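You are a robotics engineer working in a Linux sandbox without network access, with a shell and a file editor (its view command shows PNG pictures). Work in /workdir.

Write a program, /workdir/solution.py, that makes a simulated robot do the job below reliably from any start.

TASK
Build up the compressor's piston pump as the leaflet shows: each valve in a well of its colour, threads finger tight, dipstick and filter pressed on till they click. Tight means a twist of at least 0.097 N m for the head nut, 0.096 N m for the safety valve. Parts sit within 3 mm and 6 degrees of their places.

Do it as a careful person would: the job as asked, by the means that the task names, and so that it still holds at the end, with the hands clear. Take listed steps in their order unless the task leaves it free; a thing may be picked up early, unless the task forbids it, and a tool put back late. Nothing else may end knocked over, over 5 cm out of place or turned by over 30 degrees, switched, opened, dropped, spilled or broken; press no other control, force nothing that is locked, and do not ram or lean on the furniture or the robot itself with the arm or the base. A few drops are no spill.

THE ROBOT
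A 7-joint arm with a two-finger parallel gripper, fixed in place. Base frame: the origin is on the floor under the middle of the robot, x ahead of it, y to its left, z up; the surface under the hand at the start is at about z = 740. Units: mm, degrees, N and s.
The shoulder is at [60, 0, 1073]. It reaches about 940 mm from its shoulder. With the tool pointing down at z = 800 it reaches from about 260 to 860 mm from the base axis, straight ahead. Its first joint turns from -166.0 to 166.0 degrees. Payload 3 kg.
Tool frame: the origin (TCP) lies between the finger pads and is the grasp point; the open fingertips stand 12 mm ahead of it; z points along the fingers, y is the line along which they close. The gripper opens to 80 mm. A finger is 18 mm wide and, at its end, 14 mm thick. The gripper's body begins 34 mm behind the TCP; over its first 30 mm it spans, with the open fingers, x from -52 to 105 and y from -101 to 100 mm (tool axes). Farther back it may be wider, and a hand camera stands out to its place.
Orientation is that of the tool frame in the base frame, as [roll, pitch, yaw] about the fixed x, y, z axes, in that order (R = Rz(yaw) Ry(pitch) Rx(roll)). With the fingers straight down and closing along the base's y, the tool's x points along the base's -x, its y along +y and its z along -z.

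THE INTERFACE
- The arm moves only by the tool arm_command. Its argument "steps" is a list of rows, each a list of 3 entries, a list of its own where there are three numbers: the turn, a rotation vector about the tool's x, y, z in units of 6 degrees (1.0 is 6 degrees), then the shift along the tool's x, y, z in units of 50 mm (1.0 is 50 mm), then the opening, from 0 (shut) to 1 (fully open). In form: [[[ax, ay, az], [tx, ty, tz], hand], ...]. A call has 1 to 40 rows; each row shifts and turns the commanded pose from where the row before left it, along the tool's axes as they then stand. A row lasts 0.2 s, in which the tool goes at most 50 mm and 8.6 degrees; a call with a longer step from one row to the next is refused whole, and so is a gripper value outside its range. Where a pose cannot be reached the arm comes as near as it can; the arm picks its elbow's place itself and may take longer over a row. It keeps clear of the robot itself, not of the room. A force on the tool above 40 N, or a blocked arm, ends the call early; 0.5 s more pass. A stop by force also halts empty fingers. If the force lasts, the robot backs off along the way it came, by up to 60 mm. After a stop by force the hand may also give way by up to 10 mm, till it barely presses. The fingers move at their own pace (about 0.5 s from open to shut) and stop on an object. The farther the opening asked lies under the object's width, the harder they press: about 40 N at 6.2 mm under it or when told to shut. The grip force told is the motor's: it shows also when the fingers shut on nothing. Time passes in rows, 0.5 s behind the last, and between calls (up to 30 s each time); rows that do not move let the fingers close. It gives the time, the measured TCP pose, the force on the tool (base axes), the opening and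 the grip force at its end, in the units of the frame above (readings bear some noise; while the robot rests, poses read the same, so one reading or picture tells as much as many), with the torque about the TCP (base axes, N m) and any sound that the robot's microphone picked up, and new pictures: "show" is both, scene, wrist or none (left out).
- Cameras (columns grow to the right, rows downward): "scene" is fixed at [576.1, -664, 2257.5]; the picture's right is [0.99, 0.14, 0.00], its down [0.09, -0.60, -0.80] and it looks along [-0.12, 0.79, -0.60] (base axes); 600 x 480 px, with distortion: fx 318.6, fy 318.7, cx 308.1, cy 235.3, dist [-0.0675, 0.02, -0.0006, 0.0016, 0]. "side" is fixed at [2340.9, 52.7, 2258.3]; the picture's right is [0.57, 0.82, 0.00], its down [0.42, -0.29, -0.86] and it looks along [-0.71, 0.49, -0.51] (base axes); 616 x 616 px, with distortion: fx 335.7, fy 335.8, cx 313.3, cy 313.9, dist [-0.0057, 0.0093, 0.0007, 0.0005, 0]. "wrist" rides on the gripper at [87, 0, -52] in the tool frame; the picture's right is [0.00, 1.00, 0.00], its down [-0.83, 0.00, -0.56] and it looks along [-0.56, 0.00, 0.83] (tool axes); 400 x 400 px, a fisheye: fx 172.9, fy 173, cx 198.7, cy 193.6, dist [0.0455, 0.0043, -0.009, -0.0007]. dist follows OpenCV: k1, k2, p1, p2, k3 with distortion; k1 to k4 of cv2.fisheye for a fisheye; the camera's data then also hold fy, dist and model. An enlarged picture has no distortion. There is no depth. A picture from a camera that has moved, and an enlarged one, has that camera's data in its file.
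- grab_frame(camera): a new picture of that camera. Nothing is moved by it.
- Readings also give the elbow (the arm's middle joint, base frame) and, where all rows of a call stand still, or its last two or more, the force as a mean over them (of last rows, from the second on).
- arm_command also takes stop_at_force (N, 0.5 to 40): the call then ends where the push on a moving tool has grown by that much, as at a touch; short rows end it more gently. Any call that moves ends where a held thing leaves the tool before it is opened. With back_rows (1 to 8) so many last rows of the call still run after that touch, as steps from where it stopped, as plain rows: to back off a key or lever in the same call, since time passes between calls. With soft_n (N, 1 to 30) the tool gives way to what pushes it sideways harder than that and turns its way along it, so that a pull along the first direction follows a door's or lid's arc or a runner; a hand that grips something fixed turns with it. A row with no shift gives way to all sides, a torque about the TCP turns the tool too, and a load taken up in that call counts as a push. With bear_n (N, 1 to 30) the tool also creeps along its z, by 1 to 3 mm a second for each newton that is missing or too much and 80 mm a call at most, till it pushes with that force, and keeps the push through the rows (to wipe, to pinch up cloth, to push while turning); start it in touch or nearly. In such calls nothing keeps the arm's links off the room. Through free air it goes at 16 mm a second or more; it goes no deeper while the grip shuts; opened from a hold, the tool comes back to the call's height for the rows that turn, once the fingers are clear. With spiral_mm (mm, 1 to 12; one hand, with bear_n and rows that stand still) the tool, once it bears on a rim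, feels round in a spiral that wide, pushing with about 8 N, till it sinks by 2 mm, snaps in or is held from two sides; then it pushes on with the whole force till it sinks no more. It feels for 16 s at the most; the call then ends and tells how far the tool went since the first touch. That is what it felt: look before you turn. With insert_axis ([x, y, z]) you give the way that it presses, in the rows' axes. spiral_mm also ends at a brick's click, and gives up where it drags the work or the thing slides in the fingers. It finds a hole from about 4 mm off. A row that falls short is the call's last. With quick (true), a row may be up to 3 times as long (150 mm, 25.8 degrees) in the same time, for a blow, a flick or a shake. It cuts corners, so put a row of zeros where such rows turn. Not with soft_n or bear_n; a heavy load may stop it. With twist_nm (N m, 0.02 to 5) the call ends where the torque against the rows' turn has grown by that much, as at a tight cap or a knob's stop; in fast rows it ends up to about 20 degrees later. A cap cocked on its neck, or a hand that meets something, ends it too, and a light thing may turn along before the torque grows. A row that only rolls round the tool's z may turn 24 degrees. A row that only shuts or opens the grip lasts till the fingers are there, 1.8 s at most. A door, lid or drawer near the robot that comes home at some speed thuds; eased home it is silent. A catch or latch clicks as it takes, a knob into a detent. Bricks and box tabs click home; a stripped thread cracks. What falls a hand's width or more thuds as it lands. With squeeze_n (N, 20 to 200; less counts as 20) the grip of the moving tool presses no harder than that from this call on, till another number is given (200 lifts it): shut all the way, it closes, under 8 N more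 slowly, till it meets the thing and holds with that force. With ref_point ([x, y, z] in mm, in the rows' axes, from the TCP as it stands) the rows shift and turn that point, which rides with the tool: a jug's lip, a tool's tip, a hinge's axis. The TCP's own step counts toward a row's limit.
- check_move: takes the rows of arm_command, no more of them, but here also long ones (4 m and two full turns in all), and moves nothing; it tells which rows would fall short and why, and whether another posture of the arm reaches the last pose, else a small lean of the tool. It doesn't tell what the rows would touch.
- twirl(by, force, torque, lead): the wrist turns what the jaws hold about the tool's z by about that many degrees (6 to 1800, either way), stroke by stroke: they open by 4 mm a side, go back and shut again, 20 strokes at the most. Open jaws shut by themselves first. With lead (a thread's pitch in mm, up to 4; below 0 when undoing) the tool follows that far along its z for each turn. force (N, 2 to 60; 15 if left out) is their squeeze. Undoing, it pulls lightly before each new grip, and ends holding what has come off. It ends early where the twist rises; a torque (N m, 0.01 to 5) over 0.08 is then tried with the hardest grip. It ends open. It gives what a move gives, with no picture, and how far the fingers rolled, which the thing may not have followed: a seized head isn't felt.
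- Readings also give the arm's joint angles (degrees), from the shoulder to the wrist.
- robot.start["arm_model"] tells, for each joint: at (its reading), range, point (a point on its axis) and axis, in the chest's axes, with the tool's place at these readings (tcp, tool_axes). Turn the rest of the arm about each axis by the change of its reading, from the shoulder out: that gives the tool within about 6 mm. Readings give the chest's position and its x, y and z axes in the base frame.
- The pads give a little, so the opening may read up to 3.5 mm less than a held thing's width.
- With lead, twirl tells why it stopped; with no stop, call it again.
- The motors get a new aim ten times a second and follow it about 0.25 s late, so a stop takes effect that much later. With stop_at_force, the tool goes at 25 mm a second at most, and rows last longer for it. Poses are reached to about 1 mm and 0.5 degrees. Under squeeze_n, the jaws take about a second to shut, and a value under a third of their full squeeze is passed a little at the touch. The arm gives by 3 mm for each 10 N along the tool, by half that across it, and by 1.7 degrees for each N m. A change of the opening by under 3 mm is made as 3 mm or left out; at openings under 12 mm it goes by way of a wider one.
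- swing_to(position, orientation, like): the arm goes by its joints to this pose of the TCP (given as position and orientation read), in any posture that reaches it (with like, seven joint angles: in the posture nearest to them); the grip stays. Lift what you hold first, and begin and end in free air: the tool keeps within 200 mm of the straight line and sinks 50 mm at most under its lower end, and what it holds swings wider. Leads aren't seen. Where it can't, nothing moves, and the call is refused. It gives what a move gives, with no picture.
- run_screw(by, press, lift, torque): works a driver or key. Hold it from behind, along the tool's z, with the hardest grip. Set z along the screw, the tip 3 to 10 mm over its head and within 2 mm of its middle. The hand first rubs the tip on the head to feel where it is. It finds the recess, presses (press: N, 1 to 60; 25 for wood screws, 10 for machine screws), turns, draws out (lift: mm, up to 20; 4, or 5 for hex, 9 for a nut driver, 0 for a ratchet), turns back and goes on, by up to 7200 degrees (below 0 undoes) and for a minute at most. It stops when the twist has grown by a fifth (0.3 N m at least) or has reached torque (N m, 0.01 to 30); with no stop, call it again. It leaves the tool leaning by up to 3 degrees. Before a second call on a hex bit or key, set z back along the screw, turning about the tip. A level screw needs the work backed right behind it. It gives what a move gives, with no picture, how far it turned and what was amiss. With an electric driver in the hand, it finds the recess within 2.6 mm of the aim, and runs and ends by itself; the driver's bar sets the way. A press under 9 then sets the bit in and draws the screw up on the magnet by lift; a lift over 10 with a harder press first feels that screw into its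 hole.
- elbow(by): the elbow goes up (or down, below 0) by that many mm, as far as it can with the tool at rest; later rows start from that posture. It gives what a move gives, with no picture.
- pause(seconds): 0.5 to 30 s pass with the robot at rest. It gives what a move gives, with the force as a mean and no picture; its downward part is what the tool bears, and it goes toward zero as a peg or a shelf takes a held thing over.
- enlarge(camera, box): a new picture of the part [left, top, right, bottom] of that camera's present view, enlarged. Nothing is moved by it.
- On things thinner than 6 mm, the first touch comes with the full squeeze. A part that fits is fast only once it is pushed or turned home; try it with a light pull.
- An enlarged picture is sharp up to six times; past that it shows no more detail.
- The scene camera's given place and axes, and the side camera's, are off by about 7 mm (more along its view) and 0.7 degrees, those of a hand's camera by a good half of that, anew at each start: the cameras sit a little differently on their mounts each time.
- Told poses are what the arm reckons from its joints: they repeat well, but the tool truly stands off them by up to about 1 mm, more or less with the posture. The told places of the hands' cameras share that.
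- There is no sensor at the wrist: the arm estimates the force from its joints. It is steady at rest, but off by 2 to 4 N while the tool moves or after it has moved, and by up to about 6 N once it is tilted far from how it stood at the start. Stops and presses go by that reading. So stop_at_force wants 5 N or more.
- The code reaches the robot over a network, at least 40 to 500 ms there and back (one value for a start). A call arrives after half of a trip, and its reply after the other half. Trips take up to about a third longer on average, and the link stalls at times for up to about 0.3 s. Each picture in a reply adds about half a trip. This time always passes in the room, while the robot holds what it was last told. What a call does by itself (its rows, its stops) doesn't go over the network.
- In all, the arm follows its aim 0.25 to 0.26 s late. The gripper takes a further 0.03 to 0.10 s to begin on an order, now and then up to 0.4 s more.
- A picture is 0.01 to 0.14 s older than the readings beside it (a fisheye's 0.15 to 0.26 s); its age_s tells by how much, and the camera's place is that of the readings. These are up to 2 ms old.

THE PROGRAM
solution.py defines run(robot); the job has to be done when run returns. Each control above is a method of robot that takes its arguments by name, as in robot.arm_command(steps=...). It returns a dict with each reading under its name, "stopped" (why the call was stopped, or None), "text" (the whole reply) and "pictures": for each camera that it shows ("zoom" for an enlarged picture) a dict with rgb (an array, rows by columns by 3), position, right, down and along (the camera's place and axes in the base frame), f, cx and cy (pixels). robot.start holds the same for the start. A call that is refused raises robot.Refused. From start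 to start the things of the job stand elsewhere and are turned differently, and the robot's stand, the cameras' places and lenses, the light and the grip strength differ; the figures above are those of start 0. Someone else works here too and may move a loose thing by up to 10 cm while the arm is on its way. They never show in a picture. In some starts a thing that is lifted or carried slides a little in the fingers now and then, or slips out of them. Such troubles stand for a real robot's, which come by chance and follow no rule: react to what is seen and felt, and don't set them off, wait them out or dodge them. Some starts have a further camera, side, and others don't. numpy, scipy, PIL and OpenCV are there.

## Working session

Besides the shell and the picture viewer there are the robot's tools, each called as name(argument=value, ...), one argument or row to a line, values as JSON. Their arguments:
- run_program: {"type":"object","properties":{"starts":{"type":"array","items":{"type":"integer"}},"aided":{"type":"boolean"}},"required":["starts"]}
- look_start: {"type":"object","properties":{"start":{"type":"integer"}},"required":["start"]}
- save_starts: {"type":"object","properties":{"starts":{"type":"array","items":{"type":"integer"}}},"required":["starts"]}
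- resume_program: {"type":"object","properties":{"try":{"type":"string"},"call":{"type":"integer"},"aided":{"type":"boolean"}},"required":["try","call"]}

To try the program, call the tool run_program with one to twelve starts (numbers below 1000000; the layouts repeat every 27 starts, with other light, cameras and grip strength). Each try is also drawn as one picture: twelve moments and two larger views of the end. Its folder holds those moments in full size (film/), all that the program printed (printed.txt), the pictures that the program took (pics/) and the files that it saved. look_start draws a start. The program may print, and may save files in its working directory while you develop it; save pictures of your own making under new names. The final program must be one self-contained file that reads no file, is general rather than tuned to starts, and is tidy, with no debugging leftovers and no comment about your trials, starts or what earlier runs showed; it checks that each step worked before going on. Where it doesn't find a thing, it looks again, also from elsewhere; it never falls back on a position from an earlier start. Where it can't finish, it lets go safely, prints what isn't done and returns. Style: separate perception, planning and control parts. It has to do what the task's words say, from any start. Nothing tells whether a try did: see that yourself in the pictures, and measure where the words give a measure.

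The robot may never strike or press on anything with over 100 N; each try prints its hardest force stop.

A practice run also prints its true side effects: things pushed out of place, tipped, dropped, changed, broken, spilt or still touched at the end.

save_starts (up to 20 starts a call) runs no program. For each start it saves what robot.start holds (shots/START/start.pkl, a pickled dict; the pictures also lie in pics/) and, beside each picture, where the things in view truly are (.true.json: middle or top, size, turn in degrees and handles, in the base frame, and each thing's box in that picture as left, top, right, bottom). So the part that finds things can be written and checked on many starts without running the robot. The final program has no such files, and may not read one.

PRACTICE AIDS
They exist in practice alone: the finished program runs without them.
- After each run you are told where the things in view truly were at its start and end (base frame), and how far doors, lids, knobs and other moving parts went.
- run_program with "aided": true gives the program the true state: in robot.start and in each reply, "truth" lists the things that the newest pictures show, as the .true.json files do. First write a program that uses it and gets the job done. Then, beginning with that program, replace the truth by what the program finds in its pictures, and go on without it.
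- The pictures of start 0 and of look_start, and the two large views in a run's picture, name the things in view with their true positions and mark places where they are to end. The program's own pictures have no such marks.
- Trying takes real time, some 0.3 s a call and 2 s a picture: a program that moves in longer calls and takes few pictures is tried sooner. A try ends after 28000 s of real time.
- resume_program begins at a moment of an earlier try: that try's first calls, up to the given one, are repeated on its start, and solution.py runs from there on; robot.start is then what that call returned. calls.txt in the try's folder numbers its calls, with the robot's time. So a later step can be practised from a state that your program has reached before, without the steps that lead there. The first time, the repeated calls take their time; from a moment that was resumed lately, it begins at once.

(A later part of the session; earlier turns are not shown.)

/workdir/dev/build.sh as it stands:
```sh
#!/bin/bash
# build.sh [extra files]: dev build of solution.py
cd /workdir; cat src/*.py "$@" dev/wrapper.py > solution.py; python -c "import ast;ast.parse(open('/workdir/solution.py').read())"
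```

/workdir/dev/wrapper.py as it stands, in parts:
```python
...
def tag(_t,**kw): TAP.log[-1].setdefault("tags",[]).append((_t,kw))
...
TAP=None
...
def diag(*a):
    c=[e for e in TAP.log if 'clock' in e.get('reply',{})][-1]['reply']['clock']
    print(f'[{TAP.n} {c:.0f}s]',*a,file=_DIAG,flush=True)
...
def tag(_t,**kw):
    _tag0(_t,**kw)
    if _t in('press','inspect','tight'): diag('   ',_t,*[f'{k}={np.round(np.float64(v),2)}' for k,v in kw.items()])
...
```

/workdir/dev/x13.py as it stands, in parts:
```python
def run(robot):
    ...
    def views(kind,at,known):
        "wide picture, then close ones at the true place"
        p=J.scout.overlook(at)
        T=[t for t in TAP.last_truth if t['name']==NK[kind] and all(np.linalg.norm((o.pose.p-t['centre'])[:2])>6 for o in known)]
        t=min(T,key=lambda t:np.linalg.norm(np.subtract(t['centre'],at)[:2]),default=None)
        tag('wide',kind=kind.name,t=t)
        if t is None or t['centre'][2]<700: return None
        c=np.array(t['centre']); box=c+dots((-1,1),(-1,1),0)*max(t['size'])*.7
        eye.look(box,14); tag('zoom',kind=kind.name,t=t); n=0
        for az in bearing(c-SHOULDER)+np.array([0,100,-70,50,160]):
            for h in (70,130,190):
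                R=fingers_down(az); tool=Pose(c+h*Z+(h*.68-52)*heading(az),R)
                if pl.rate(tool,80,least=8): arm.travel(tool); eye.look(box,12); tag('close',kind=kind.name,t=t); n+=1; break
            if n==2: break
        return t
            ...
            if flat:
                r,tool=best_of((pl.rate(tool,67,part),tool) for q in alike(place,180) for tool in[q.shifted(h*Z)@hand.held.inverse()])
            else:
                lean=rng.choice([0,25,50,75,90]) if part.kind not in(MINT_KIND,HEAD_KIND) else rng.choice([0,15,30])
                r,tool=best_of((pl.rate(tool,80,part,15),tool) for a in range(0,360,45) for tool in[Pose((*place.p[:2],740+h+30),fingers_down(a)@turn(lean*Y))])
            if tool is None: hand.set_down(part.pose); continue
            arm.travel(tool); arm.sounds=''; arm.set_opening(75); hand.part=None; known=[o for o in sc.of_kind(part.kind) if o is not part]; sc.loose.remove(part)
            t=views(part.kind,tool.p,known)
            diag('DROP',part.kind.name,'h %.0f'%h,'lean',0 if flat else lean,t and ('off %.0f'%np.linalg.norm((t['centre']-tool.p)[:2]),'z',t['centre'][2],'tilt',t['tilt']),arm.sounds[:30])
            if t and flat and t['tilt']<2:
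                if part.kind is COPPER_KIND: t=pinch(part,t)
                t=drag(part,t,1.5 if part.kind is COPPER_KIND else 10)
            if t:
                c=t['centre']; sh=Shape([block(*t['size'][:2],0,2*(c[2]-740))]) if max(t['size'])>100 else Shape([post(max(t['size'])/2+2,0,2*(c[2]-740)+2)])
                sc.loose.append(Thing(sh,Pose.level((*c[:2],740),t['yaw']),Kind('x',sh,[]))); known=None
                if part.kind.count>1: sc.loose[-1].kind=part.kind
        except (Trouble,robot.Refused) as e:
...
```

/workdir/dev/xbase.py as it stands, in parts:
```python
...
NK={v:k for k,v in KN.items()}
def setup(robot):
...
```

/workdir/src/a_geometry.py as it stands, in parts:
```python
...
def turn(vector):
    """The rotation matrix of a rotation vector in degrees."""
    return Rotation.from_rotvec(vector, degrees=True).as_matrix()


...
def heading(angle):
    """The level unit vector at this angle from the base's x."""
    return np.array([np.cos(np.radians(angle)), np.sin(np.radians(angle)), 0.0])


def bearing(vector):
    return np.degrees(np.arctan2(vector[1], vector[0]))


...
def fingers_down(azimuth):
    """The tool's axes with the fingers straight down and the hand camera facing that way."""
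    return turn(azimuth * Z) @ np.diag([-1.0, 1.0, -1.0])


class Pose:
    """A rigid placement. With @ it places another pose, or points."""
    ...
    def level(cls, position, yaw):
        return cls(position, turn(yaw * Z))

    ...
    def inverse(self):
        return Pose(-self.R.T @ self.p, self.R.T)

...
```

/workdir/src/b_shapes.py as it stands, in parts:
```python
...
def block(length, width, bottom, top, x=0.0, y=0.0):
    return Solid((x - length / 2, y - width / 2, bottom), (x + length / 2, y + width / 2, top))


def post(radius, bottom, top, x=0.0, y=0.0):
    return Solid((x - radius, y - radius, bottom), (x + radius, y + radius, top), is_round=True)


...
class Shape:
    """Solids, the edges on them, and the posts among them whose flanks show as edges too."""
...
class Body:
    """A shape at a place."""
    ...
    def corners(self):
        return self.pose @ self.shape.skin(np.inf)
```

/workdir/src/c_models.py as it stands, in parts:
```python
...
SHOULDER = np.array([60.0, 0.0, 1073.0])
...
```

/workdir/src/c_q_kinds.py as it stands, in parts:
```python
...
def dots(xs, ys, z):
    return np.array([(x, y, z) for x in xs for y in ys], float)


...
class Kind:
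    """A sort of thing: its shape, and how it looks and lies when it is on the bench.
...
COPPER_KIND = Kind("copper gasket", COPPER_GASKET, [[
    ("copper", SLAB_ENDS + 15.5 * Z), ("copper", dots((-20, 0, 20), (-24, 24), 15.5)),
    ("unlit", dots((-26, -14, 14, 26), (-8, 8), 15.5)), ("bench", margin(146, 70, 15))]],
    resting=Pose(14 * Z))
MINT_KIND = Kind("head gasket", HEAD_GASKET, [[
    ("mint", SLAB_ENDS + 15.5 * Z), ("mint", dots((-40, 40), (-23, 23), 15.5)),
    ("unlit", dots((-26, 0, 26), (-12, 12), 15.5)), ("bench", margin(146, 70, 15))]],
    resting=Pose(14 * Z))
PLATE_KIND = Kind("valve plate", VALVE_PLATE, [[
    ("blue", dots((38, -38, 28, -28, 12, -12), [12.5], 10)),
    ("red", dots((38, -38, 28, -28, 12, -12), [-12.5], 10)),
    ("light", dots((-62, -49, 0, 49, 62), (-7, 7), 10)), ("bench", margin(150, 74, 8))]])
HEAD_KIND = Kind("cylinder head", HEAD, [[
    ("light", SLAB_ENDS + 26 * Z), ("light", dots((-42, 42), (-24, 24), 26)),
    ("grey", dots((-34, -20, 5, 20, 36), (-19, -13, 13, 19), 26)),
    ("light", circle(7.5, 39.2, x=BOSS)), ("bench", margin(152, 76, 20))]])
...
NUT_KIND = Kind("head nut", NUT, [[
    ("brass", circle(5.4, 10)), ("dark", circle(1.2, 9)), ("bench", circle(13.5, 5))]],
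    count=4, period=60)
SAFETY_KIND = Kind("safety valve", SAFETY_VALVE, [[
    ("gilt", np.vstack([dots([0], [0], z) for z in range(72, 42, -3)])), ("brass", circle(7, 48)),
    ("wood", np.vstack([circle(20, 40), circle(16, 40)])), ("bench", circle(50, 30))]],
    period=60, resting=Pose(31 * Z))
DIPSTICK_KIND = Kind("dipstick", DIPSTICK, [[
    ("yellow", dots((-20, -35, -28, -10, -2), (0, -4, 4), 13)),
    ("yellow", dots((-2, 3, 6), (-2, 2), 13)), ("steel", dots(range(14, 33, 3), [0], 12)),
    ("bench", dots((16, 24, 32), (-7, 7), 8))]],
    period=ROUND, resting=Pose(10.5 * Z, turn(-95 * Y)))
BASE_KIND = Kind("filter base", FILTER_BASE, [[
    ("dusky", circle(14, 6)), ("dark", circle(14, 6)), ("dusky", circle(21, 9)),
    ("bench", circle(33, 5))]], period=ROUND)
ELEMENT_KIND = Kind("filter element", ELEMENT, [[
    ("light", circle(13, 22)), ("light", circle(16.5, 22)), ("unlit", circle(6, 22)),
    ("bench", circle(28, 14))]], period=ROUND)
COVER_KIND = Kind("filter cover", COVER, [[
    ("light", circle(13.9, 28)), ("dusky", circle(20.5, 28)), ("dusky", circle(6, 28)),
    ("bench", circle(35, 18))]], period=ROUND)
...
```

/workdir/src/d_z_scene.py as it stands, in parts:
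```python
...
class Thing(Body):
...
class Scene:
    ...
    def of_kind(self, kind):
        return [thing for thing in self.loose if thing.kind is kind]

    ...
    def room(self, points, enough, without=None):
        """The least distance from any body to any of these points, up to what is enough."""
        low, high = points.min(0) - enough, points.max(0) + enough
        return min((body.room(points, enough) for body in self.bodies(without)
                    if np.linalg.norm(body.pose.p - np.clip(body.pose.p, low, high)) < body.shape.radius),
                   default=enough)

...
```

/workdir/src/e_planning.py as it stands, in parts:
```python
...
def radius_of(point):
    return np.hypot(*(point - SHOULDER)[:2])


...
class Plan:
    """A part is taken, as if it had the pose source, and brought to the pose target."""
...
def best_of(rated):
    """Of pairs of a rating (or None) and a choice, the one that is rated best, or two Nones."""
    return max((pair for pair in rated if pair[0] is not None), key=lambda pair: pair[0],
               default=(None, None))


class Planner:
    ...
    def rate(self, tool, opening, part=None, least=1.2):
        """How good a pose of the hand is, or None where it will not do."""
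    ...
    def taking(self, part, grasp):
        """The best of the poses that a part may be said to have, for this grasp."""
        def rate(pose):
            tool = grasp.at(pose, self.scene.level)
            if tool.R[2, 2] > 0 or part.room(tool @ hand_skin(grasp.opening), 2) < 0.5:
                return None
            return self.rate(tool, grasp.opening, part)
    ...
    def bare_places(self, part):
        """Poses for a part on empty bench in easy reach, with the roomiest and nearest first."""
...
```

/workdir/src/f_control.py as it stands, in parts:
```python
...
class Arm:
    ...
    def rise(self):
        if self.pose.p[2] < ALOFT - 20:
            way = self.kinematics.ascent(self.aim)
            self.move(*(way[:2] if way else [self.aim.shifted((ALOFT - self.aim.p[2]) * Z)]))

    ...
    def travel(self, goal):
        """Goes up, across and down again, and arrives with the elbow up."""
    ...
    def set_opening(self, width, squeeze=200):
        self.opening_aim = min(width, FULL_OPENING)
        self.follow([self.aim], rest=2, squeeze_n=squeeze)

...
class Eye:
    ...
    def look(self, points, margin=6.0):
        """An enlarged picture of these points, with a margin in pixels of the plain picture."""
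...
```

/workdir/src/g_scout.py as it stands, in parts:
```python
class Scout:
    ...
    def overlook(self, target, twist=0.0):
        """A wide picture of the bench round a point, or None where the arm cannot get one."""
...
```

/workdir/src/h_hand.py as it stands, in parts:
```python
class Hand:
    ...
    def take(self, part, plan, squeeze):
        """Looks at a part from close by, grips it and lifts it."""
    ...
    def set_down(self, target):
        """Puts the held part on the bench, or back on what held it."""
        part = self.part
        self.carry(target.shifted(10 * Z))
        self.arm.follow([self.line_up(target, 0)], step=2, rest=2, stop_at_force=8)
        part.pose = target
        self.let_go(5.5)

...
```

View /workdir/view/a.png

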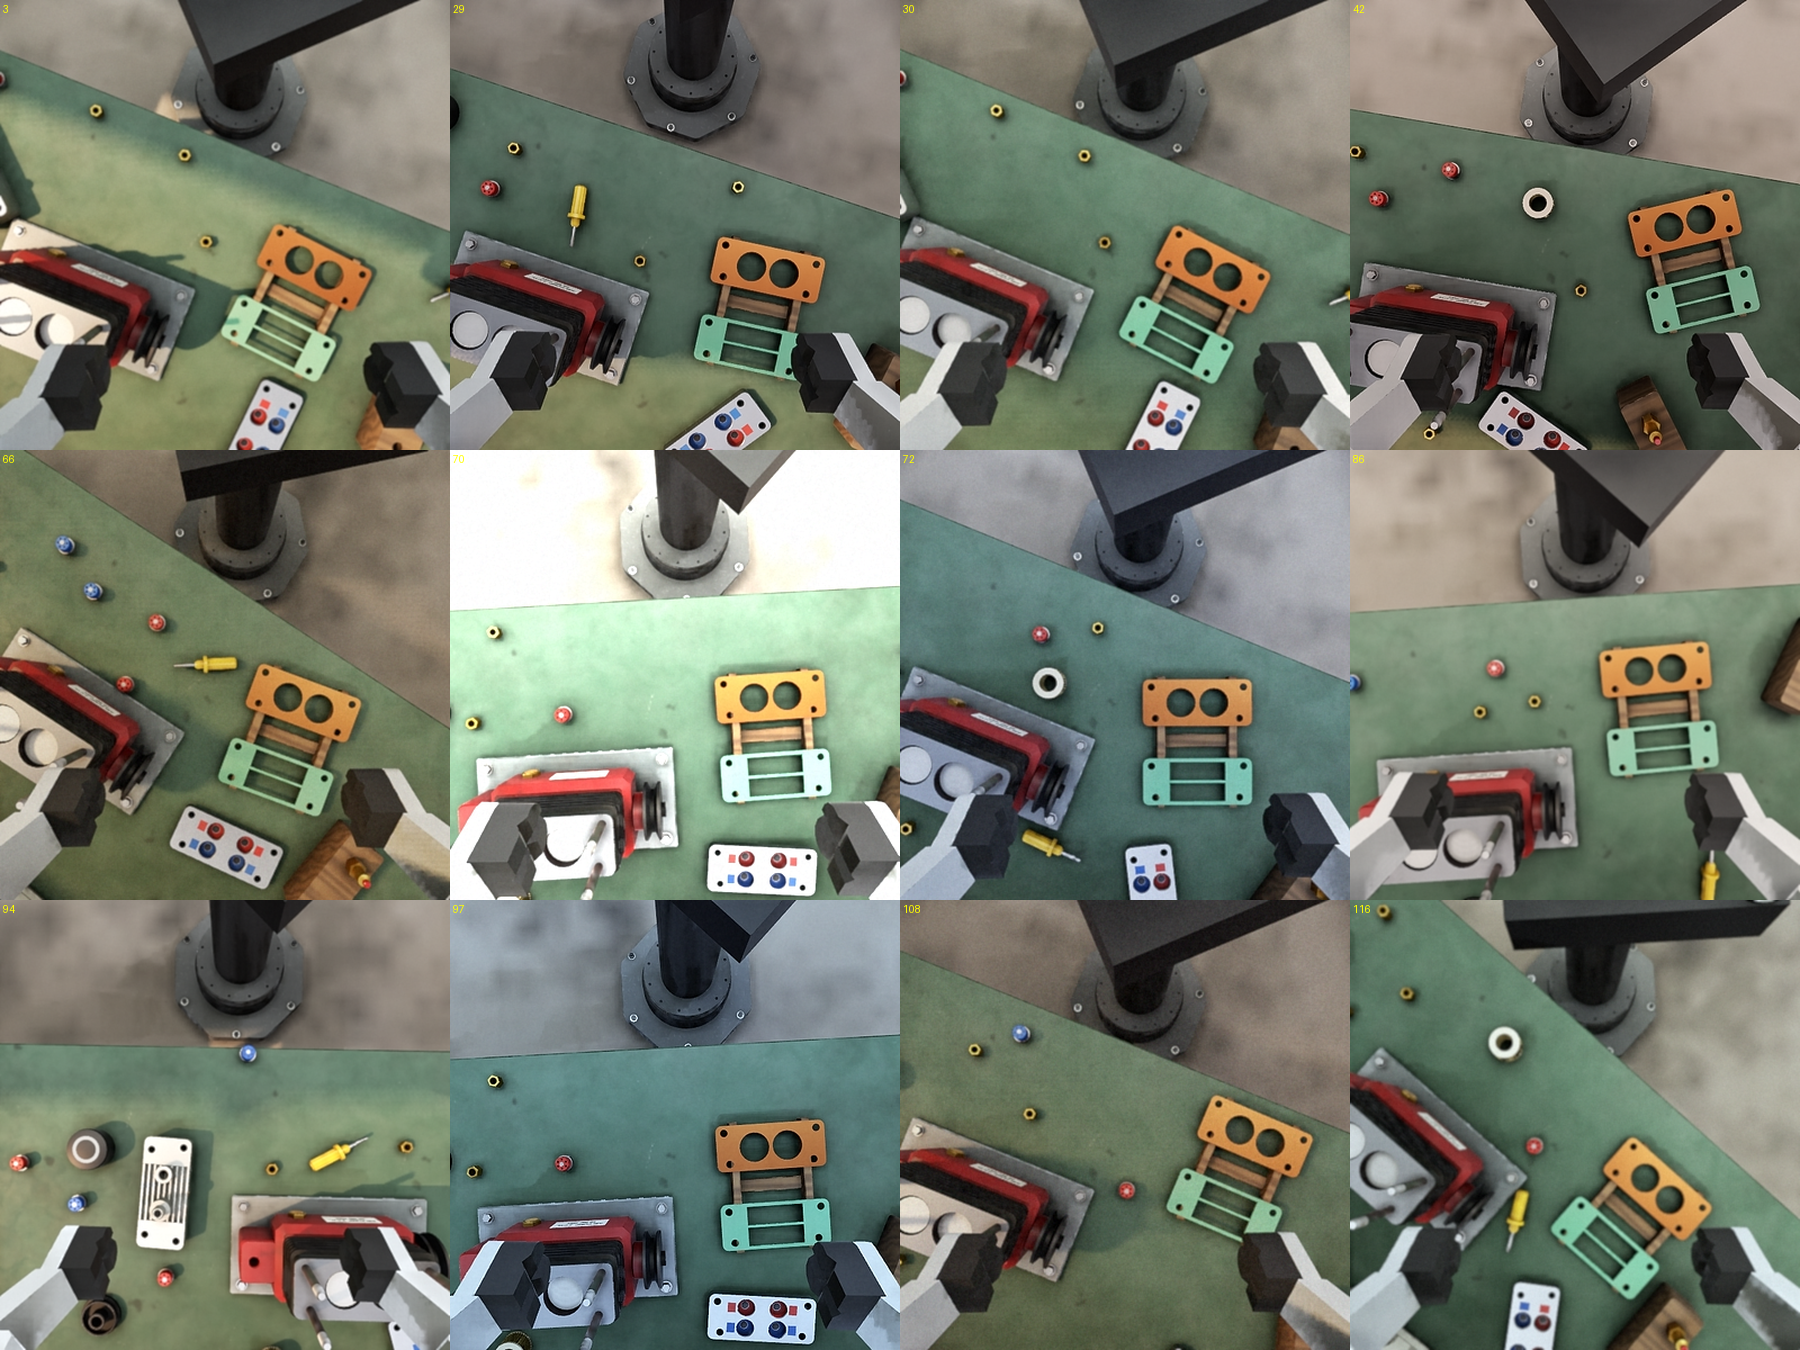

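```bash
cd /workdir; cat > dev/x14.py <<'E'

def run(robot):
    J=setup(robot); sc,arm,eye,pl,hand,rng=J.scene,J.arm,J.eye,J.planner,J.hand,J.rng
    steps={s.kind:s for s in J.steps}
    def views(kind,at,known):
        "wide picture, then close ones at the true place"
        p=J.scout.overlook(at)
        T=[t for t in TAP.last_truth if t['name']==NK[kind] and all(np.linalg.norm((o.pose.p-t['centre'])[:2])>6 for o in known)]
        t=min(T,key=lambda t:np.linalg.norm(np.subtract(t['centre'],at)[:2]),default=None)
        tag('wide',kind=kind.name,t=t,scene=[(o.kind.name,o.pose.p,o.pose.R) for o in sc.loose],pump=(sc.pump.pose.p,sc.pump.pose.R))
        if t is None or t['centre'][2]<700: return None
        c=np.array(t['centre']); box=c+dots((-1,1),(-1,1),0)*max(t['size'])*.7
        eye.look(box,14); tag('zoom',kind=kind.name,t=t); n=0
        for az in bearing(c-SHOULDER)+np.array([0,120,-70,60,160]):
            for h in (70,130,190):
                R=fingers_down(az); tool=Pose(c+h*Z+(h*.68-52)*heading(az),R)
                if pl.rate(tool,80,least=8): arm.travel(tool); eye.look(box,12); tag('close',kind=kind.name,t=t); n+=1; break
            if n==2: break
        return t
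    parts=[p for p in sc.loose if p.kind in steps and p.kind not in(DIPSTICK_KIND,)]
    first=[COVER_KIND,BASE_KIND,ELEMENT_KIND,SAFETY_KIND]
    parts.sort(key=lambda p:rng.random()+(p.kind not in first)+2*(p.kind in(HEAD_KIND,PLATE_KIND,COPPER_KIND,MINT_KIND)))
    nuts=0
    for part in parts:
        step=steps[part.kind]; nuts+=part.kind is NUT_KIND
        if part.kind is NUT_KIND and nuts>2: continue
        try:
            plan=None
            for g in sorted(step.fitting,key=lambda g:g.cost)[:40]:
                r,src=pl.taking(part,g)
                if r: plan=Plan(g,src,src); break
            if not plan: continue
            flat=part.kind.period==360; places=pl.bare_places(part)
            if not places: continue
            place=max(places[:200],key=lambda q:sc.room(Body(part.shape,q).corners(),70,part)+40*rng.random()-abs(radius_of(q.p)-580)/10)
            near=rng.random()<(.6 if flat else .25)
            if near: place=sc.pump.pose@Pose.level((rng.uniform(-120,120),rng.choice([-1,1])*rng.uniform(40,70)*(1.3 if flat else 1),-112),rng.uniform(-30,30))
            hand.take(part,plan,step.squeeze); h=rng.uniform(170,200) if near else rng.uniform(60,170)
            lean=0 if flat or near else rng.choice([0,60,90,90]) if part.kind in first[:3] else rng.choice([0,0,30,60])
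            azs=[place.yaw,place.yaw+180] if flat else range(0,360,45)
            r,tool=best_of((pl.rate(tool,80,part,10),tool) for a in azs for tool in[Pose((*place.p[:2],740+h+30),fingers_down(a)@turn(lean*Y))])
            if tool is None: diag('no tool',part.kind.name,lean); hand.set_down(part.pose); continue
            arm.travel(tool); arm.sounds=''; arm.set_opening(min(80,hand.grasp.width+12)); hand.part=None; known=[o for o in sc.of_kind(part.kind) if o is not part]; sc.loose.remove(part)
            t=views(part.kind,tool.p,known)
            diag('DROP',part.kind.name,'near' if near else 'free','h %.0f'%h,'lean',lean,t and ('off %.0f'%np.linalg.norm((t['centre']-tool.p)[:2]),'z',t['centre'][2],'tilt',t['tilt'],(sc.pump.pose.inverse()@t['centre'])[:2].round()),arm.sounds[:30])
            if t:
                c=t['centre']; sh=Shape([block(*t['size'][:2],0,2*(c[2]-740))]) if max(t['size'])>100 else Shape([post(max(t['size'])/2+2,0,2*(c[2]-740)+2)])
                sc.loose.append(Thing(sh,Pose.level((*c[:2],740),t['yaw']),Kind('x',sh,[]))); known=None
                if part.kind.count>1: sc.loose[-1].kind=part.kind
        except (Trouble,robot.Refused) as e:
            diag('trouble',part.kind.name,e)
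            try: arm.set_opening(80); hand.part=None; arm.rise()
            except Trouble: return
E
dev/build.sh dev/table.py dev/xbase.py dev/x14.py
```

```text
(no output)
```

run_program(
  starts=[0,1,2,29,4,5,42,66,70,72,86,94],
  aided=true,
)

```text
start 0: the program ran to its end; ended at 524 s after 314 calls; force stops 0; side effects: none; picture: runs/038_start0/film.png
truly, at the start (base frame, mm): copper gasket middle [88.0, 481.0, 755.0], turned -46.0 degrees; valve plate middle [317.0, 739.0, 745.0], turned -150.0 degrees; delivery valve middle [257.0, 482.0, 747.0], turned -173.0 degrees; intake valve middle [302.0, 253.0, 747.0], turned 45.0 degrees; head gasket middle [157.0, 548.0, 755.0], turned -46.0 degrees; cylinder head middle [615.0, 148.0, 767.0], turned -135.0 degrees; pleated element middle [487.0, 229.0, 751.0], turned 71.0 degrees; pump dipstick middle [-29.0, 677.0, 750.0], turned 128.0 degrees; safety valve middle [117.0, 704.0, 793.0], turned -28.0 degrees; filter base middle [726.0, 67.0, 749.0], turned 106.0 degrees; filter cover middle [752.0, 304.0, 754.0], turned -50.0 degrees; gasket rest middle [122.0, 515.0, 747.0], turned -46.0 degrees; drilled block middle [131.0, 730.0, 760.0], turned -28.0 degrees
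truly, at the end (base frame, mm): copper gasket middle [490.0, 386.0, 833.0], turned -42.0 degrees; valve plate middle [439.0, 275.0, 745.0], turned 153.0 degrees; delivery valve middle [636.0, 335.0, 747.0], turned 142.0 degrees; delivery valve middle [521.0, 553.0, 747.0], turned 159.0 degrees; intake valve middle [295.0, 581.0, 750.0], turned -9.0 degrees; intake valve middle [725.0, 258.0, 747.0], turned 0.0 degrees; head gasket middle [157.0, 547.0, 755.0], turned -46.0 degrees; cylinder head middle [448.0, 619.0, 761.0], turned 16.0 degrees; pleated element middle [659.0, -43.0, 758.0], turned 0.0 degrees; head nut middle [330.0, 349.0, 745.0], turned 162.0 degrees; head nut middle [362.0, 249.0, 745.0], turned -137.0 degrees; head nut middle [550.0, 248.0, 745.0], turned 30.0 degrees; pump dipstick middle [-29.0, 677.0, 750.0], turned 128.0 degrees; safety valve middle [725.0, 65.0, 757.0], turned 30.0 degrees; filter base middle [742.0, 83.0, 749.0], turned 106.0 degrees; filter cover middle [268.0, 321.0, 754.0], turned -53.0 degrees
cpu 25 s, 314 calls

start 1: the program ran to its end; ended at 409 s after 225 calls; force stops 0; side effects: twin valve1 on the floor; twin relief on the floor; picture: runs/038_start1/film.png
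truly, at the start (base frame, mm): copper gasket middle [161.0, 421.0, 755.0], turned -46.0 degrees; valve plate middle [422.0, 560.0, 745.0], turned 44.0 degrees; delivery valve middle [497.0, 506.0, 747.0], turned -76.0 degrees; delivery valve middle [654.0, -47.0, 747.0], turned 171.0 degrees; intake valve middle [379.0, 276.0, 747.0], turned 132.0 degrees; intake valve middle [844.0, 275.0, 747.0], turned 31.0 degrees; head gasket middle [229.0, 488.0, 755.0], turned -46.0 degrees; cylinder head middle [659.0, 43.0, 767.0], turned -44.0 degrees; pleated element middle [721.0, 118.0, 751.0], turned 21.0 degrees; pump dipstick middle [341.0, 584.0, 750.0], turned -59.0 degrees; safety valve middle [95.0, 548.0, 793.0], turned -63.0 degrees; filter base middle [467.0, 184.0, 749.0], turned 80.0 degrees; filter cover middle [662.0, 235.0, 754.0], turned 113.0 degrees; gasket rest middle [195.0, 455.0, 747.0], turned -46.0 degrees; drilled block middle [122.0, 562.0, 760.0], turned -63.0 degrees
truly, at the end (base frame, mm): copper gasket middle [759.0, -35.0, 742.0], turned -150.0 degrees; valve plate middle [422.0, 560.0, 745.0], turned 45.0 degrees; delivery valve middle [508.0, 497.0, 747.0], turned -90.0 degrees; delivery valve middle [529.0, 95.0, 7.0], turned 112.0 degrees; intake valve middle [216.0, 580.0, 750.0], turned 148.0 degrees; intake valve middle [844.0, 275.0, 747.0], turned 31.0 degrees; head gasket middle [735.0, -31.0, 741.0], turned 175.0 degrees; cylinder head middle [680.0, 64.0, 767.0], turned -10.0 degrees; pleated element middle [207.0, 685.0, 758.0], turned 90.0 degrees; head nut middle [557.0, 182.0, 745.0], turned -176.0 degrees; head nut middle [418.0, 320.0, 745.0], turned -105.0 degrees; head nut middle [524.0, 98.0, 745.0], turned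 -15.0 degrees; pump dipstick middle [341.0, 584.0, 750.0], turned -59.0 degrees; safety valve middle [320.0, 845.0, 8.0], turned -90.0 degrees; filter base middle [691.0, 205.0, 749.0], turned 80.0 degrees; filter cover middle [485.0, 541.0, 754.0], turned -149.0 degrees
cpu 23 s, 225 calls

start 2: the program ran to its end; ended at 530 s after 294 calls; force stops 0; side effects: twin copper on the floor; twin head on the floor; twin relief on the floor; picture: runs/038_start2/film.png
truly, at the start (base frame, mm): copper gasket middle [223.0, 575.0, 755.0], turned -38.0 degrees; valve plate middle [371.0, 737.0, 745.0], turned -170.0 degrees; delivery valve middle [483.0, 334.0, 747.0], turned 142.0 degrees; intake valve middle [664.0, 322.0, 747.0], turned -16.0 degrees; intake valve middle [763.0, 190.0, 747.0], turned -151.0 degrees; head gasket middle [282.0, 650.0, 755.0], turned -38.0 degrees; cylinder head middle [793.0, 337.0, 767.0], turned 30.0 degrees; pleated element middle [679.0, 162.0, 751.0], turned 74.0 degrees; pump dipstick middle [403.0, 412.0, 750.0], turned -58.0 degrees; safety valve middle [149.0, 754.0, 793.0], turned -52.0 degrees; filter base middle [706.0, 425.0, 749.0], turned 143.0 degrees; filter cover middle [501.0, 216.0, 754.0], turned 163.0 degrees
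truly, at the end (base frame, mm): copper gasket middle [-73.0, 346.0, 1.0], turned 23.0 degrees; valve plate middle [370.0, 499.0, 748.0], turned -45.0 degrees; delivery valve middle [585.0, 227.0, 750.0], turned -171.0 degrees; intake valve middle [734.0, 29.0, 750.0], turned 0.0 degrees; intake valve middle [615.0, 614.0, 747.0], turned 37.0 degrees; head gasket middle [729.0, 245.0, 741.0], turned 150.0 degrees; cylinder head middle [231.0, 239.0, 27.0], turned 141.0 degrees; pleated element middle [679.0, 147.0, 758.0], turned -133.0 degrees; head nut middle [322.0, 456.0, 745.0], turned 151.0 degrees; head nut middle [61.0, 700.0, 745.0], turned 15.0 degrees; head nut middle [209.0, 469.0, 745.0], turned 46.0 degrees; head nut middle [441.0, 292.0, 745.0], turned 36.0 degrees; pump dipstick middle [420.0, 291.0, 750.0], turned 128.0 degrees; filter base middle [773.0, 428.0, 749.0], turned 144.0 degrees; filter cover middle [638.0, 293.0, 754.0], turned -93.0 degrees; gasket rest middle [253.0, 613.0, 747.0], turned -38.0 degrees
cpu 19 s, 294 calls

start 29: the program ran to its end; ended at 450 s after 240 calls; force stops 0; side effects: twin head on the floor; twin nut1 on the floor; twin copper was dropped, not set down; twin plate was dropped, not set down; twin head was dropped, not set down; picture: runs/038_start29/film.png
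truly, at the start (base frame, mm): copper gasket middle [222.0, 575.0, 755.0], turned -38.0 degrees; valve plate middle [371.0, 737.0, 745.0], turned -170.0 degrees; delivery valve middle [624.0, 570.0, 747.0], turned -125.0 degrees; delivery valve middle [483.0, 334.0, 747.0], turned 142.0 degrees; intake valve middle [664.0, 323.0, 747.0], turned -16.0 degrees; intake valve middle [763.0, 191.0, 747.0], turned -151.0 degrees; head gasket middle [282.0, 650.0, 755.0], turned -38.0 degrees; cylinder head middle [793.0, 337.0, 767.0], turned 30.0 degrees; pleated element middle [679.0, 162.0, 751.0], turned 74.0 degrees; head nut middle [357.0, 497.0, 745.0], turned 113.0 degrees; head nut middle [562.0, 155.0, 745.0], turned -84.0 degrees; head nut middle [208.0, 469.0, 745.0], turned 46.0 degrees; head nut middle [435.0, 303.0, 745.0], turned 20.0 degrees; pump dipstick middle [403.0, 412.0, 750.0], turned -58.0 degrees; safety valve middle [149.0, 754.0, 793.0], turned -52.0 degrees; filter base middle [706.0, 425.0, 749.0], turned 143.0 degrees
truly, at the end (base frame, mm): copper gasket middle [599.0, 608.0, 741.0], turned -173.0 degrees; valve plate middle [585.0, 626.0, 747.0], turned 2.0 degrees; delivery valve middle [641.0, 464.0, 747.0], turned 111.0 degrees; delivery valve middle [437.0, 676.0, 749.0], turned -82.0 degrees; intake valve middle [643.0, 240.0, 747.0], turned -20.0 degrees; intake valve middle [648.0, 217.0, 747.0], turned -166.0 degrees; head gasket middle [620.0, 561.0, 748.0], turned 142.0 degrees; pleated element middle [677.0, 98.0, 758.0], turned 180.0 degrees; head nut middle [357.0, 497.0, 745.0], turned 113.0 degrees; head nut middle [208.0, 469.0, 745.0], turned 46.0 degrees; head nut middle [577.0, 175.0, 745.0], turned -50.0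 degrees; pump dipstick middle [403.0, 412.0, 750.0], turned -58.0 degrees; safety valve middle [559.0, 319.0, 748.0], turned 77.0 degrees; filter base middle [469.0, 687.0, 749.0], turned 81.0 degrees; filter cover middle [731.0, 71.0, 754.0], turned 133.0 degrees; leaflet middle [614.0, 799.0, 873.0], turned -37.0 degrees
cpu 18 s, 240 calls

start 4: the program ran to its end; ended at 472 s after 285 calls; force stops 0; side effects: none; picture: runs/038_start4/film.png
truly, at the start (base frame, mm): copper gasket middle [163.0, 572.0, 755.0], turned -54.0 degrees; valve plate middle [306.0, 417.0, 745.0], turned 133.0 degrees; delivery valve middle [649.0, 485.0, 747.0], turned -148.0 degrees; intake valve middle [447.0, 299.0, 747.0], turned 88.0 degrees; head gasket middle [240.0, 628.0, 755.0], turned -54.0 degrees; cylinder head middle [775.0, 307.0, 767.0], turned 141.0 degrees; pleated element middle [543.0, 321.0, 751.0], turned -136.0 degrees; head nut middle [496.0, 722.0, 745.0], turned -10.0 degrees; head nut middle [417.0, 445.0, 745.0], turned -112.0 degrees; pump dipstick middle [444.0, 693.0, 750.0], turned -146.0 degrees; safety valve middle [245.0, 780.0, 793.0], turned -29.0 degrees; filter base middle [698.0, 433.0, 749.0], turned -168.0 degrees; filter cover middle [690.0, 39.0, 754.0], turned -147.0 degrees
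truly, at the end (base frame, mm): 
cpu 20 s, 285 calls

start 5: the program ran to its end; ended at 516 s after 274 calls; force stops 0; side effects: none; picture: runs/038_start5/film.png
truly, at the start (base frame, mm): copper gasket middle [295.0, 338.0, 755.0], turned -43.0 degrees; valve plate middle [401.0, 687.0, 745.0], turned -25.0 degrees; delivery valve middle [423.0, 190.0, 747.0], turned 133.0 degrees; intake valve middle [555.0, 67.0, 747.0], turned 155.0 degrees; intake valve middle [671.0, -119.0, 747.0], turned 62.0 degrees; head gasket middle [361.0, 408.0, 755.0], turned -43.0 degrees; cylinder head middle [774.0, 139.0, 767.0], turned 19.0 degrees; pleated element middle [711.0, -28.0, 751.0], turned 166.0 degrees; head nut middle [422.0, 253.0, 745.0], turned 10.0 degrees; head nut middle [368.0, 517.0, 745.0], turned -154.0 degrees; head nut middle [476.0, 211.0, 745.0], turned -69.0 degrees; pump dipstick middle [437.0, 555.0, 750.0], turned 104.0 degrees; safety valve middle [142.0, 461.0, 793.0], turned -74.0 degrees; filter base middle [678.0, 374.0, 749.0], turned -153.0 degrees; filter cover middle [791.0, -120.0, 754.0], turned -96.0 degrees
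truly, at the end (base frame, mm): 
cpu 24 s, 274 calls

start 42: the program ran to its end; ended at 647 s after 357 calls; force stops 0; side effects: none; picture: runs/038_start42/film.png
truly, at the start (base frame, mm): copper gasket middle [186.0, 415.0, 755.0], turned -22.0 degrees; valve plate middle [492.0, 524.0, 745.0], turned -71.0 degrees; delivery valve middle [382.0, 195.0, 747.0], turned -9.0 degrees; delivery valve middle [474.0, 172.0, 747.0], turned -174.0 degrees; intake valve middle [713.0, 78.0, 747.0], turned -82.0 degrees; intake valve middle [561.0, 133.0, 747.0], turned 78.0 degrees; head gasket middle [222.0, 504.0, 755.0], turned -22.0 degrees; cylinder head middle [772.0, 245.0, 767.0], turned -151.0 degrees; pleated element middle [317.0, 292.0, 751.0], turned 52.0 degrees; head nut middle [464.0, 108.0, 745.0], turned -39.0 degrees; head nut middle [577.0, -3.0, 745.0], turned 114.0 degrees; head nut middle [337.0, 410.0, 745.0], turned 1.0 degrees; pump dipstick middle [131.0, 630.0, 750.0], turned 147.0 degrees; safety valve middle [358.0, 571.0, 793.0], turned -9.0 degrees; filter base middle [621.0, 222.0, 749.0], turned 52.0 degrees; filter cover middle [631.0, 116.0, 754.0], turned 140.0 degrees
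truly, at the end (base frame, mm): copper gasket middle [666.0, 350.0, 741.0], turned 120.0 degrees; valve plate middle [346.0, 439.0, 745.0], turned -120.0 degrees; delivery valve middle [628.0, 187.0, 747.0], turned -39.0 degrees; delivery valve middle [759.0, 99.0, 750.0], turned -125.0 degrees; intake valve middle [649.0, 89.0, 750.0], turned -37.0 degrees; intake valve middle [538.0, 109.0, 747.0], turned 62.0 degrees; head gasket middle [523.0, 209.0, 744.0], turned 133.0 degrees; cylinder head middle [319.0, 294.0, 767.0], turned 131.0 degrees; pleated element middle [122.0, -174.0, 64.0], turned -86.0 degrees; head nut middle [577.0, -3.0, 745.0], turned 114.0 degrees; head nut middle [726.0, -105.0, 745.0], turned 45.0 degrees; pump dipstick middle [131.0, 630.0, 750.0], turned 147.0 degrees; safety valve middle [732.0, 1.0, 748.0], turned -24.0 degrees; filter base middle [220.0, 673.0, 749.0], turned 41.0 degrees; filter cover middle [602.0, 320.0, 760.0], turned 169.0 degrees; gasket rest middle [204.0, 460.0, 747.0], turned -22.0 degrees
cpu 27 s, 357 calls

start 66: the program ran to its end; ended at 532 s after 300 calls; force stops 0; side effects: none; picture: runs/038_start66/film.png
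truly, at the start (base frame, mm): copper gasket middle [74.0, 530.0, 755.0], turned -32.0 degrees; valve plate middle [202.0, 686.0, 745.0], turned -37.0 degrees; delivery valve middle [229.0, 396.0, 747.0], turned 92.0 degrees; delivery valve middle [283.0, 463.0, 747.0], turned 178.0 degrees; intake valve middle [320.0, 280.0, 747.0], turned 43.0 degrees; intake valve middle [298.0, 342.0, 747.0], turned 17.0 degrees; head gasket middle [125.0, 611.0, 755.0], turned -32.0 degrees; cylinder head middle [637.0, 366.0, 767.0], turned 79.0 degrees; pleated element middle [517.0, 382.0, 751.0], turned -53.0 degrees; head nut middle [305.0, 745.0, 745.0], turned -151.0 degrees; head nut middle [417.0, 282.0, 745.0], turned -114.0 degrees; head nut middle [473.0, 250.0, 745.0], turned -9.0 degrees; head nut middle [534.0, 219.0, 745.0], turned -38.0 degrees; pump dipstick middle [181.0, 459.0, 750.0], turned -122.0 degrees; safety valve middle [61.0, 719.0, 793.0], turned -51.0 degrees; filter base middle [534.0, 473.0, 749.0], turned 3.0 degrees
truly, at the end (base frame, mm): copper gasket middle [251.0, 420.0, 744.0], turned -93.0 degrees; valve plate middle [546.0, 594.0, 766.0], turned -51.0 degrees; delivery valve middle [585.0, 170.0, 747.0], turned -176.0 degrees; delivery valve middle [290.0, 448.0, 747.0], turned 178.0 degrees; intake valve middle [509.0, 136.0, 747.0], turned -2.0 degrees; intake valve middle [592.0, 202.0, 750.0], turned -45.0 degrees; head gasket middle [301.0, 403.0, 750.0], turned -72.0 degrees; cylinder head middle [192.0, 470.0, 762.0], turned 168.0 degrees; pleated element middle [525.0, 326.0, 758.0], turned 0.0 degrees; head nut middle [563.0, 25.0, 745.0], turned 26.0 degrees; head nut middle [417.0, 282.0, 745.0], turned -114.0 degrees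; head nut middle [473.0, 250.0, 745.0], turned -9.0 degrees; head nut middle [652.0, 94.0, 745.0], turned -75.0 degrees; pump dipstick middle [77.0, 144.0, 56.0], turned -142.0 degrees; safety valve middle [735.0, 160.0, 748.0], turned -40.0 degrees; filter base middle [559.0, 424.0, 749.0], turned 3.0 degrees
cpu 26 s, 300 calls

start 70: the program ran to its end; ended at 394 s after 233 calls; force stops 0; side effects: none; picture: runs/038_start70/film.png
truly, at the start (base frame, mm): copper gasket middle [344.0, 407.0, 755.0], turned -44.0 degrees; valve plate middle [509.0, 544.0, 745.0], turned -51.0 degrees; delivery valve middle [631.0, 1.0, 747.0], turned 147.0 degrees; delivery valve middle [529.0, 233.0, 747.0], turned 44.0 degrees; intake valve middle [866.0, 33.0, 747.0], turned -70.0 degrees; intake valve middle [716.0, 84.0, 747.0], turned -30.0 degrees; head gasket middle [411.0, 476.0, 755.0], turned -44.0 degrees; cylinder head middle [853.0, 206.0, 767.0], turned -48.0 degrees; pleated element middle [743.0, 341.0, 751.0], turned -31.0 degrees; head nut middle [182.0, 500.0, 745.0], turned -108.0 degrees; head nut middle [772.0, 302.0, 745.0], turned 33.0 degrees; head nut middle [612.0, 157.0, 745.0], turned 32.0 degrees; head nut middle [511.0, 102.0, 745.0], turned 61.0 degrees; pump dipstick middle [166.0, 576.0, 750.0], turned 130.0 degrees; safety valve middle [322.0, 613.0, 793.0], turned -70.0 degrees; filter base middle [640.0, 106.0, 749.0], turned -142.0 degrees
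truly, at the end (base frame, mm): copper gasket middle [467.0, 357.0, 751.0], turned 130.0 degrees; valve plate middle [507.0, 539.0, 745.0], turned -52.0 degrees; delivery valve middle [575.0, 207.0, 750.0], turned -126.0 degrees; delivery valve middle [511.0, 230.0, 747.0], turned 24.0 degrees; intake valve middle [866.0, 33.0, 747.0], turned -70.0 degrees; intake valve middle [676.0, 91.0, 750.0], turned -3.0 degrees; head gasket middle [707.0, 433.0, 741.0], turned 134.0 degrees; cylinder head middle [853.0, 206.0, 767.0], turned -48.0 degrees; pleated element middle [744.0, 341.0, 751.0], turned -32.0 degrees; head nut middle [182.0, 500.0, 745.0], turned -108.0 degrees; head nut middle [772.0, 302.0, 745.0], turned 33.0 degrees; head nut middle [612.0, 157.0, 745.0], turned 32.0 degrees; head nut middle [695.0, -71.0, 745.0], turned -136.0 degrees; pump dipstick middle [166.0, 576.0, 750.0], turned 130.0 degrees; safety valve middle [462.0, 312.0, 748.0], turned -20.0 degrees; filter base middle [585.0, 172.0, 749.0], turned 13.0 degrees
cpu 19 s, 233 calls

start 72: the program ran to its end; ended at 582 s after 311 calls; force stops 0; side effects: twin element on the floor; twin cover on the floor; picture: runs/038_start72/film.png
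truly, at the start (base frame, mm): copper gasket middle [161.0, 472.0, 755.0], turned -23.0 degrees; valve plate middle [303.0, 675.0, 745.0], turned -106.0 degrees; delivery valve middle [305.0, 321.0, 747.0], turned -81.0 degrees; delivery valve middle [649.0, 140.0, 747.0], turned -170.0 degrees; intake valve middle [496.0, 290.0, 747.0], turned -127.0 degrees; intake valve middle [490.0, 159.0, 747.0], turned -107.0 degrees; head gasket middle [198.0, 561.0, 755.0], turned -23.0 degrees; cylinder head middle [657.0, 264.0, 767.0], turned 159.0 degrees; pleated element middle [317.0, 381.0, 751.0], turned -55.0 degrees; head nut middle [454.0, 112.0, 745.0], turned -19.0 degrees; head nut middle [556.0, 428.0, 745.0], turned 114.0 degrees; head nut middle [237.0, 341.0, 745.0], turned 60.0 degrees; head nut middle [550.0, 477.0, 745.0], turned -173.0 degrees; pump dipstick middle [393.0, 568.0, 750.0], turned -112.0 degrees; safety valve middle [120.0, 714.0, 793.0], turned -60.0 degrees; filter base middle [552.0, 229.0, 749.0], turned -50.0 degrees
truly, at the end (base frame, mm): 
cpu 27 s, 311 calls

start 86: the program ran to its end; ended at 491 s after 263 calls; force stops 0; side effects: twin valve3 on the floor; picture: runs/038_start86/film.png
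truly, at the start (base frame, mm): copper gasket middle [295.0, 338.0, 755.0], turned -43.0 degrees; valve plate middle [401.0, 687.0, 745.0], turned -25.0 degrees; delivery valve middle [423.0, 190.0, 747.0], turned 133.0 degrees; delivery valve middle [844.0, 247.0, 747.0], turned 179.0 degrees; intake valve middle [555.0, 67.0, 747.0], turned 155.0 degrees; intake valve middle [671.0, -119.0, 747.0], turned 62.0 degrees; head gasket middle [361.0, 408.0, 755.0], turned -43.0 degrees; cylinder head middle [774.0, 139.0, 767.0], turned 19.0 degrees; pleated element middle [711.0, -28.0, 751.0], turned 166.0 degrees; head nut middle [422.0, 253.0, 745.0], turned 10.0 degrees; head nut middle [368.0, 517.0, 745.0], turned -154.0 degrees; head nut middle [476.0, 211.0, 745.0], turned -69.0 degrees; pump dipstick middle [437.0, 555.0, 750.0], turned 104.0 degrees; safety valve middle [142.0, 461.0, 793.0], turned -74.0 degrees; filter base middle [678.0, 374.0, 749.0], turned -153.0 degrees; filter cover middle [791.0, -120.0, 754.0], turned -96.0 degrees
truly, at the end (base frame, mm): copper gasket middle [448.0, 262.0, 744.0], turned 146.0 degrees; valve plate middle [526.0, 182.0, 748.0], turned 146.0 degrees; delivery valve middle [340.0, 248.0, 750.0], turned 39.0 degrees; delivery valve middle [844.0, 247.0, 747.0], turned 179.0 degrees; intake valve middle [709.0, 167.0, 750.0], turned 76.0 degrees; intake valve middle [1070.0, 1017.0, 7.0], turned 79.0 degrees; head gasket middle [310.0, 653.0, 741.0], turned 120.0 degrees; cylinder head middle [740.0, 6.0, 767.0], turned -7.0 degrees; pleated element middle [693.0, 382.0, 751.0], turned -94.0 degrees; head nut middle [188.0, 595.0, 745.0], turned 75.0 degrees; head nut middle [368.0, 517.0, 745.0], turned -154.0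 degrees; pump dipstick middle [437.0, 555.0, 750.0], turned 104.0 degrees; safety valve middle [410.0, 185.0, 748.0], turned -3.0 degrees; filter base middle [627.0, 384.0, 749.0], turned -153.0 degrees; filter cover middle [198.0, -81.0, 60.0], turned -2.0 degrees; drilled block middle [171.0, 470.0, 760.0], turned -74.0 degrees
cpu 23 s, 263 calls

start 94: the program ran to its end; ended at 436 s after 231 calls; force stops 0; side effects: twin valve2 on the floor; twin cup on the floor; picture: runs/038_start94/film.png
truly, at the start (base frame, mm): copper gasket middle [171.0, 641.0, 755.0], turned -30.0 degrees; valve plate middle [392.0, 738.0, 745.0], turned -29.0 degrees; delivery valve middle [597.0, 451.0, 747.0], turned 110.0 degrees; delivery valve middle [630.0, 222.0, 747.0], turned -4.0 degrees; intake valve middle [330.0, 321.0, 747.0], turned -132.0 degrees; intake valve middle [613.0, 308.0, 747.0], turned -71.0 degrees; head gasket middle [219.0, 725.0, 755.0], turned -30.0 degrees; cylinder head middle [521.0, 374.0, 767.0], turned -139.0 degrees; pleated element middle [577.0, 623.0, 751.0], turned 130.0 degrees; head nut middle [513.0, 694.0, 745.0], turned 0.0 degrees; head nut middle [408.0, 446.0, 745.0], turned 75.0 degrees; head nut middle [268.0, 541.0, 745.0], turned -59.0 degrees; pump dipstick middle [333.0, 488.0, 750.0], turned -82.0 degrees; filter base middle [693.0, 431.0, 749.0], turned 88.0 degrees; filter cover middle [551.0, 273.0, 754.0], turned -144.0 degrees
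truly, at the end (base frame, mm): copper gasket middle [272.0, 643.0, 748.0], turned 47.0 degrees; valve plate middle [392.0, 738.0, 745.0], turned -29.0 degrees; intake valve middle [561.0, 728.0, 750.0], turned -36.0 degrees; head gasket middle [315.0, 684.0, 778.0], turned 151.0 degrees; cylinder head middle [457.0, 666.0, 774.0], turned 149.0 degrees; pleated element middle [577.0, 623.0, 751.0], turned 130.0 degrees; head nut middle [150.0, 792.0, 745.0], turned 67.0 degrees; head nut middle [512.0, 693.0, 745.0], turned 0.0 degrees; filter base middle [-231.0, -147.0, 9.0], turned -167.0 degrees; filter cover middle [708.0, 187.0, 754.0], turned 142.0 degrees; leaflet middle [673.0, 772.0, 873.0], turned -45.0 degrees; gasket rest middle [193.0, 684.0, 747.0], turned -29.0 degrees
cpu 16 s, 231 calls
```

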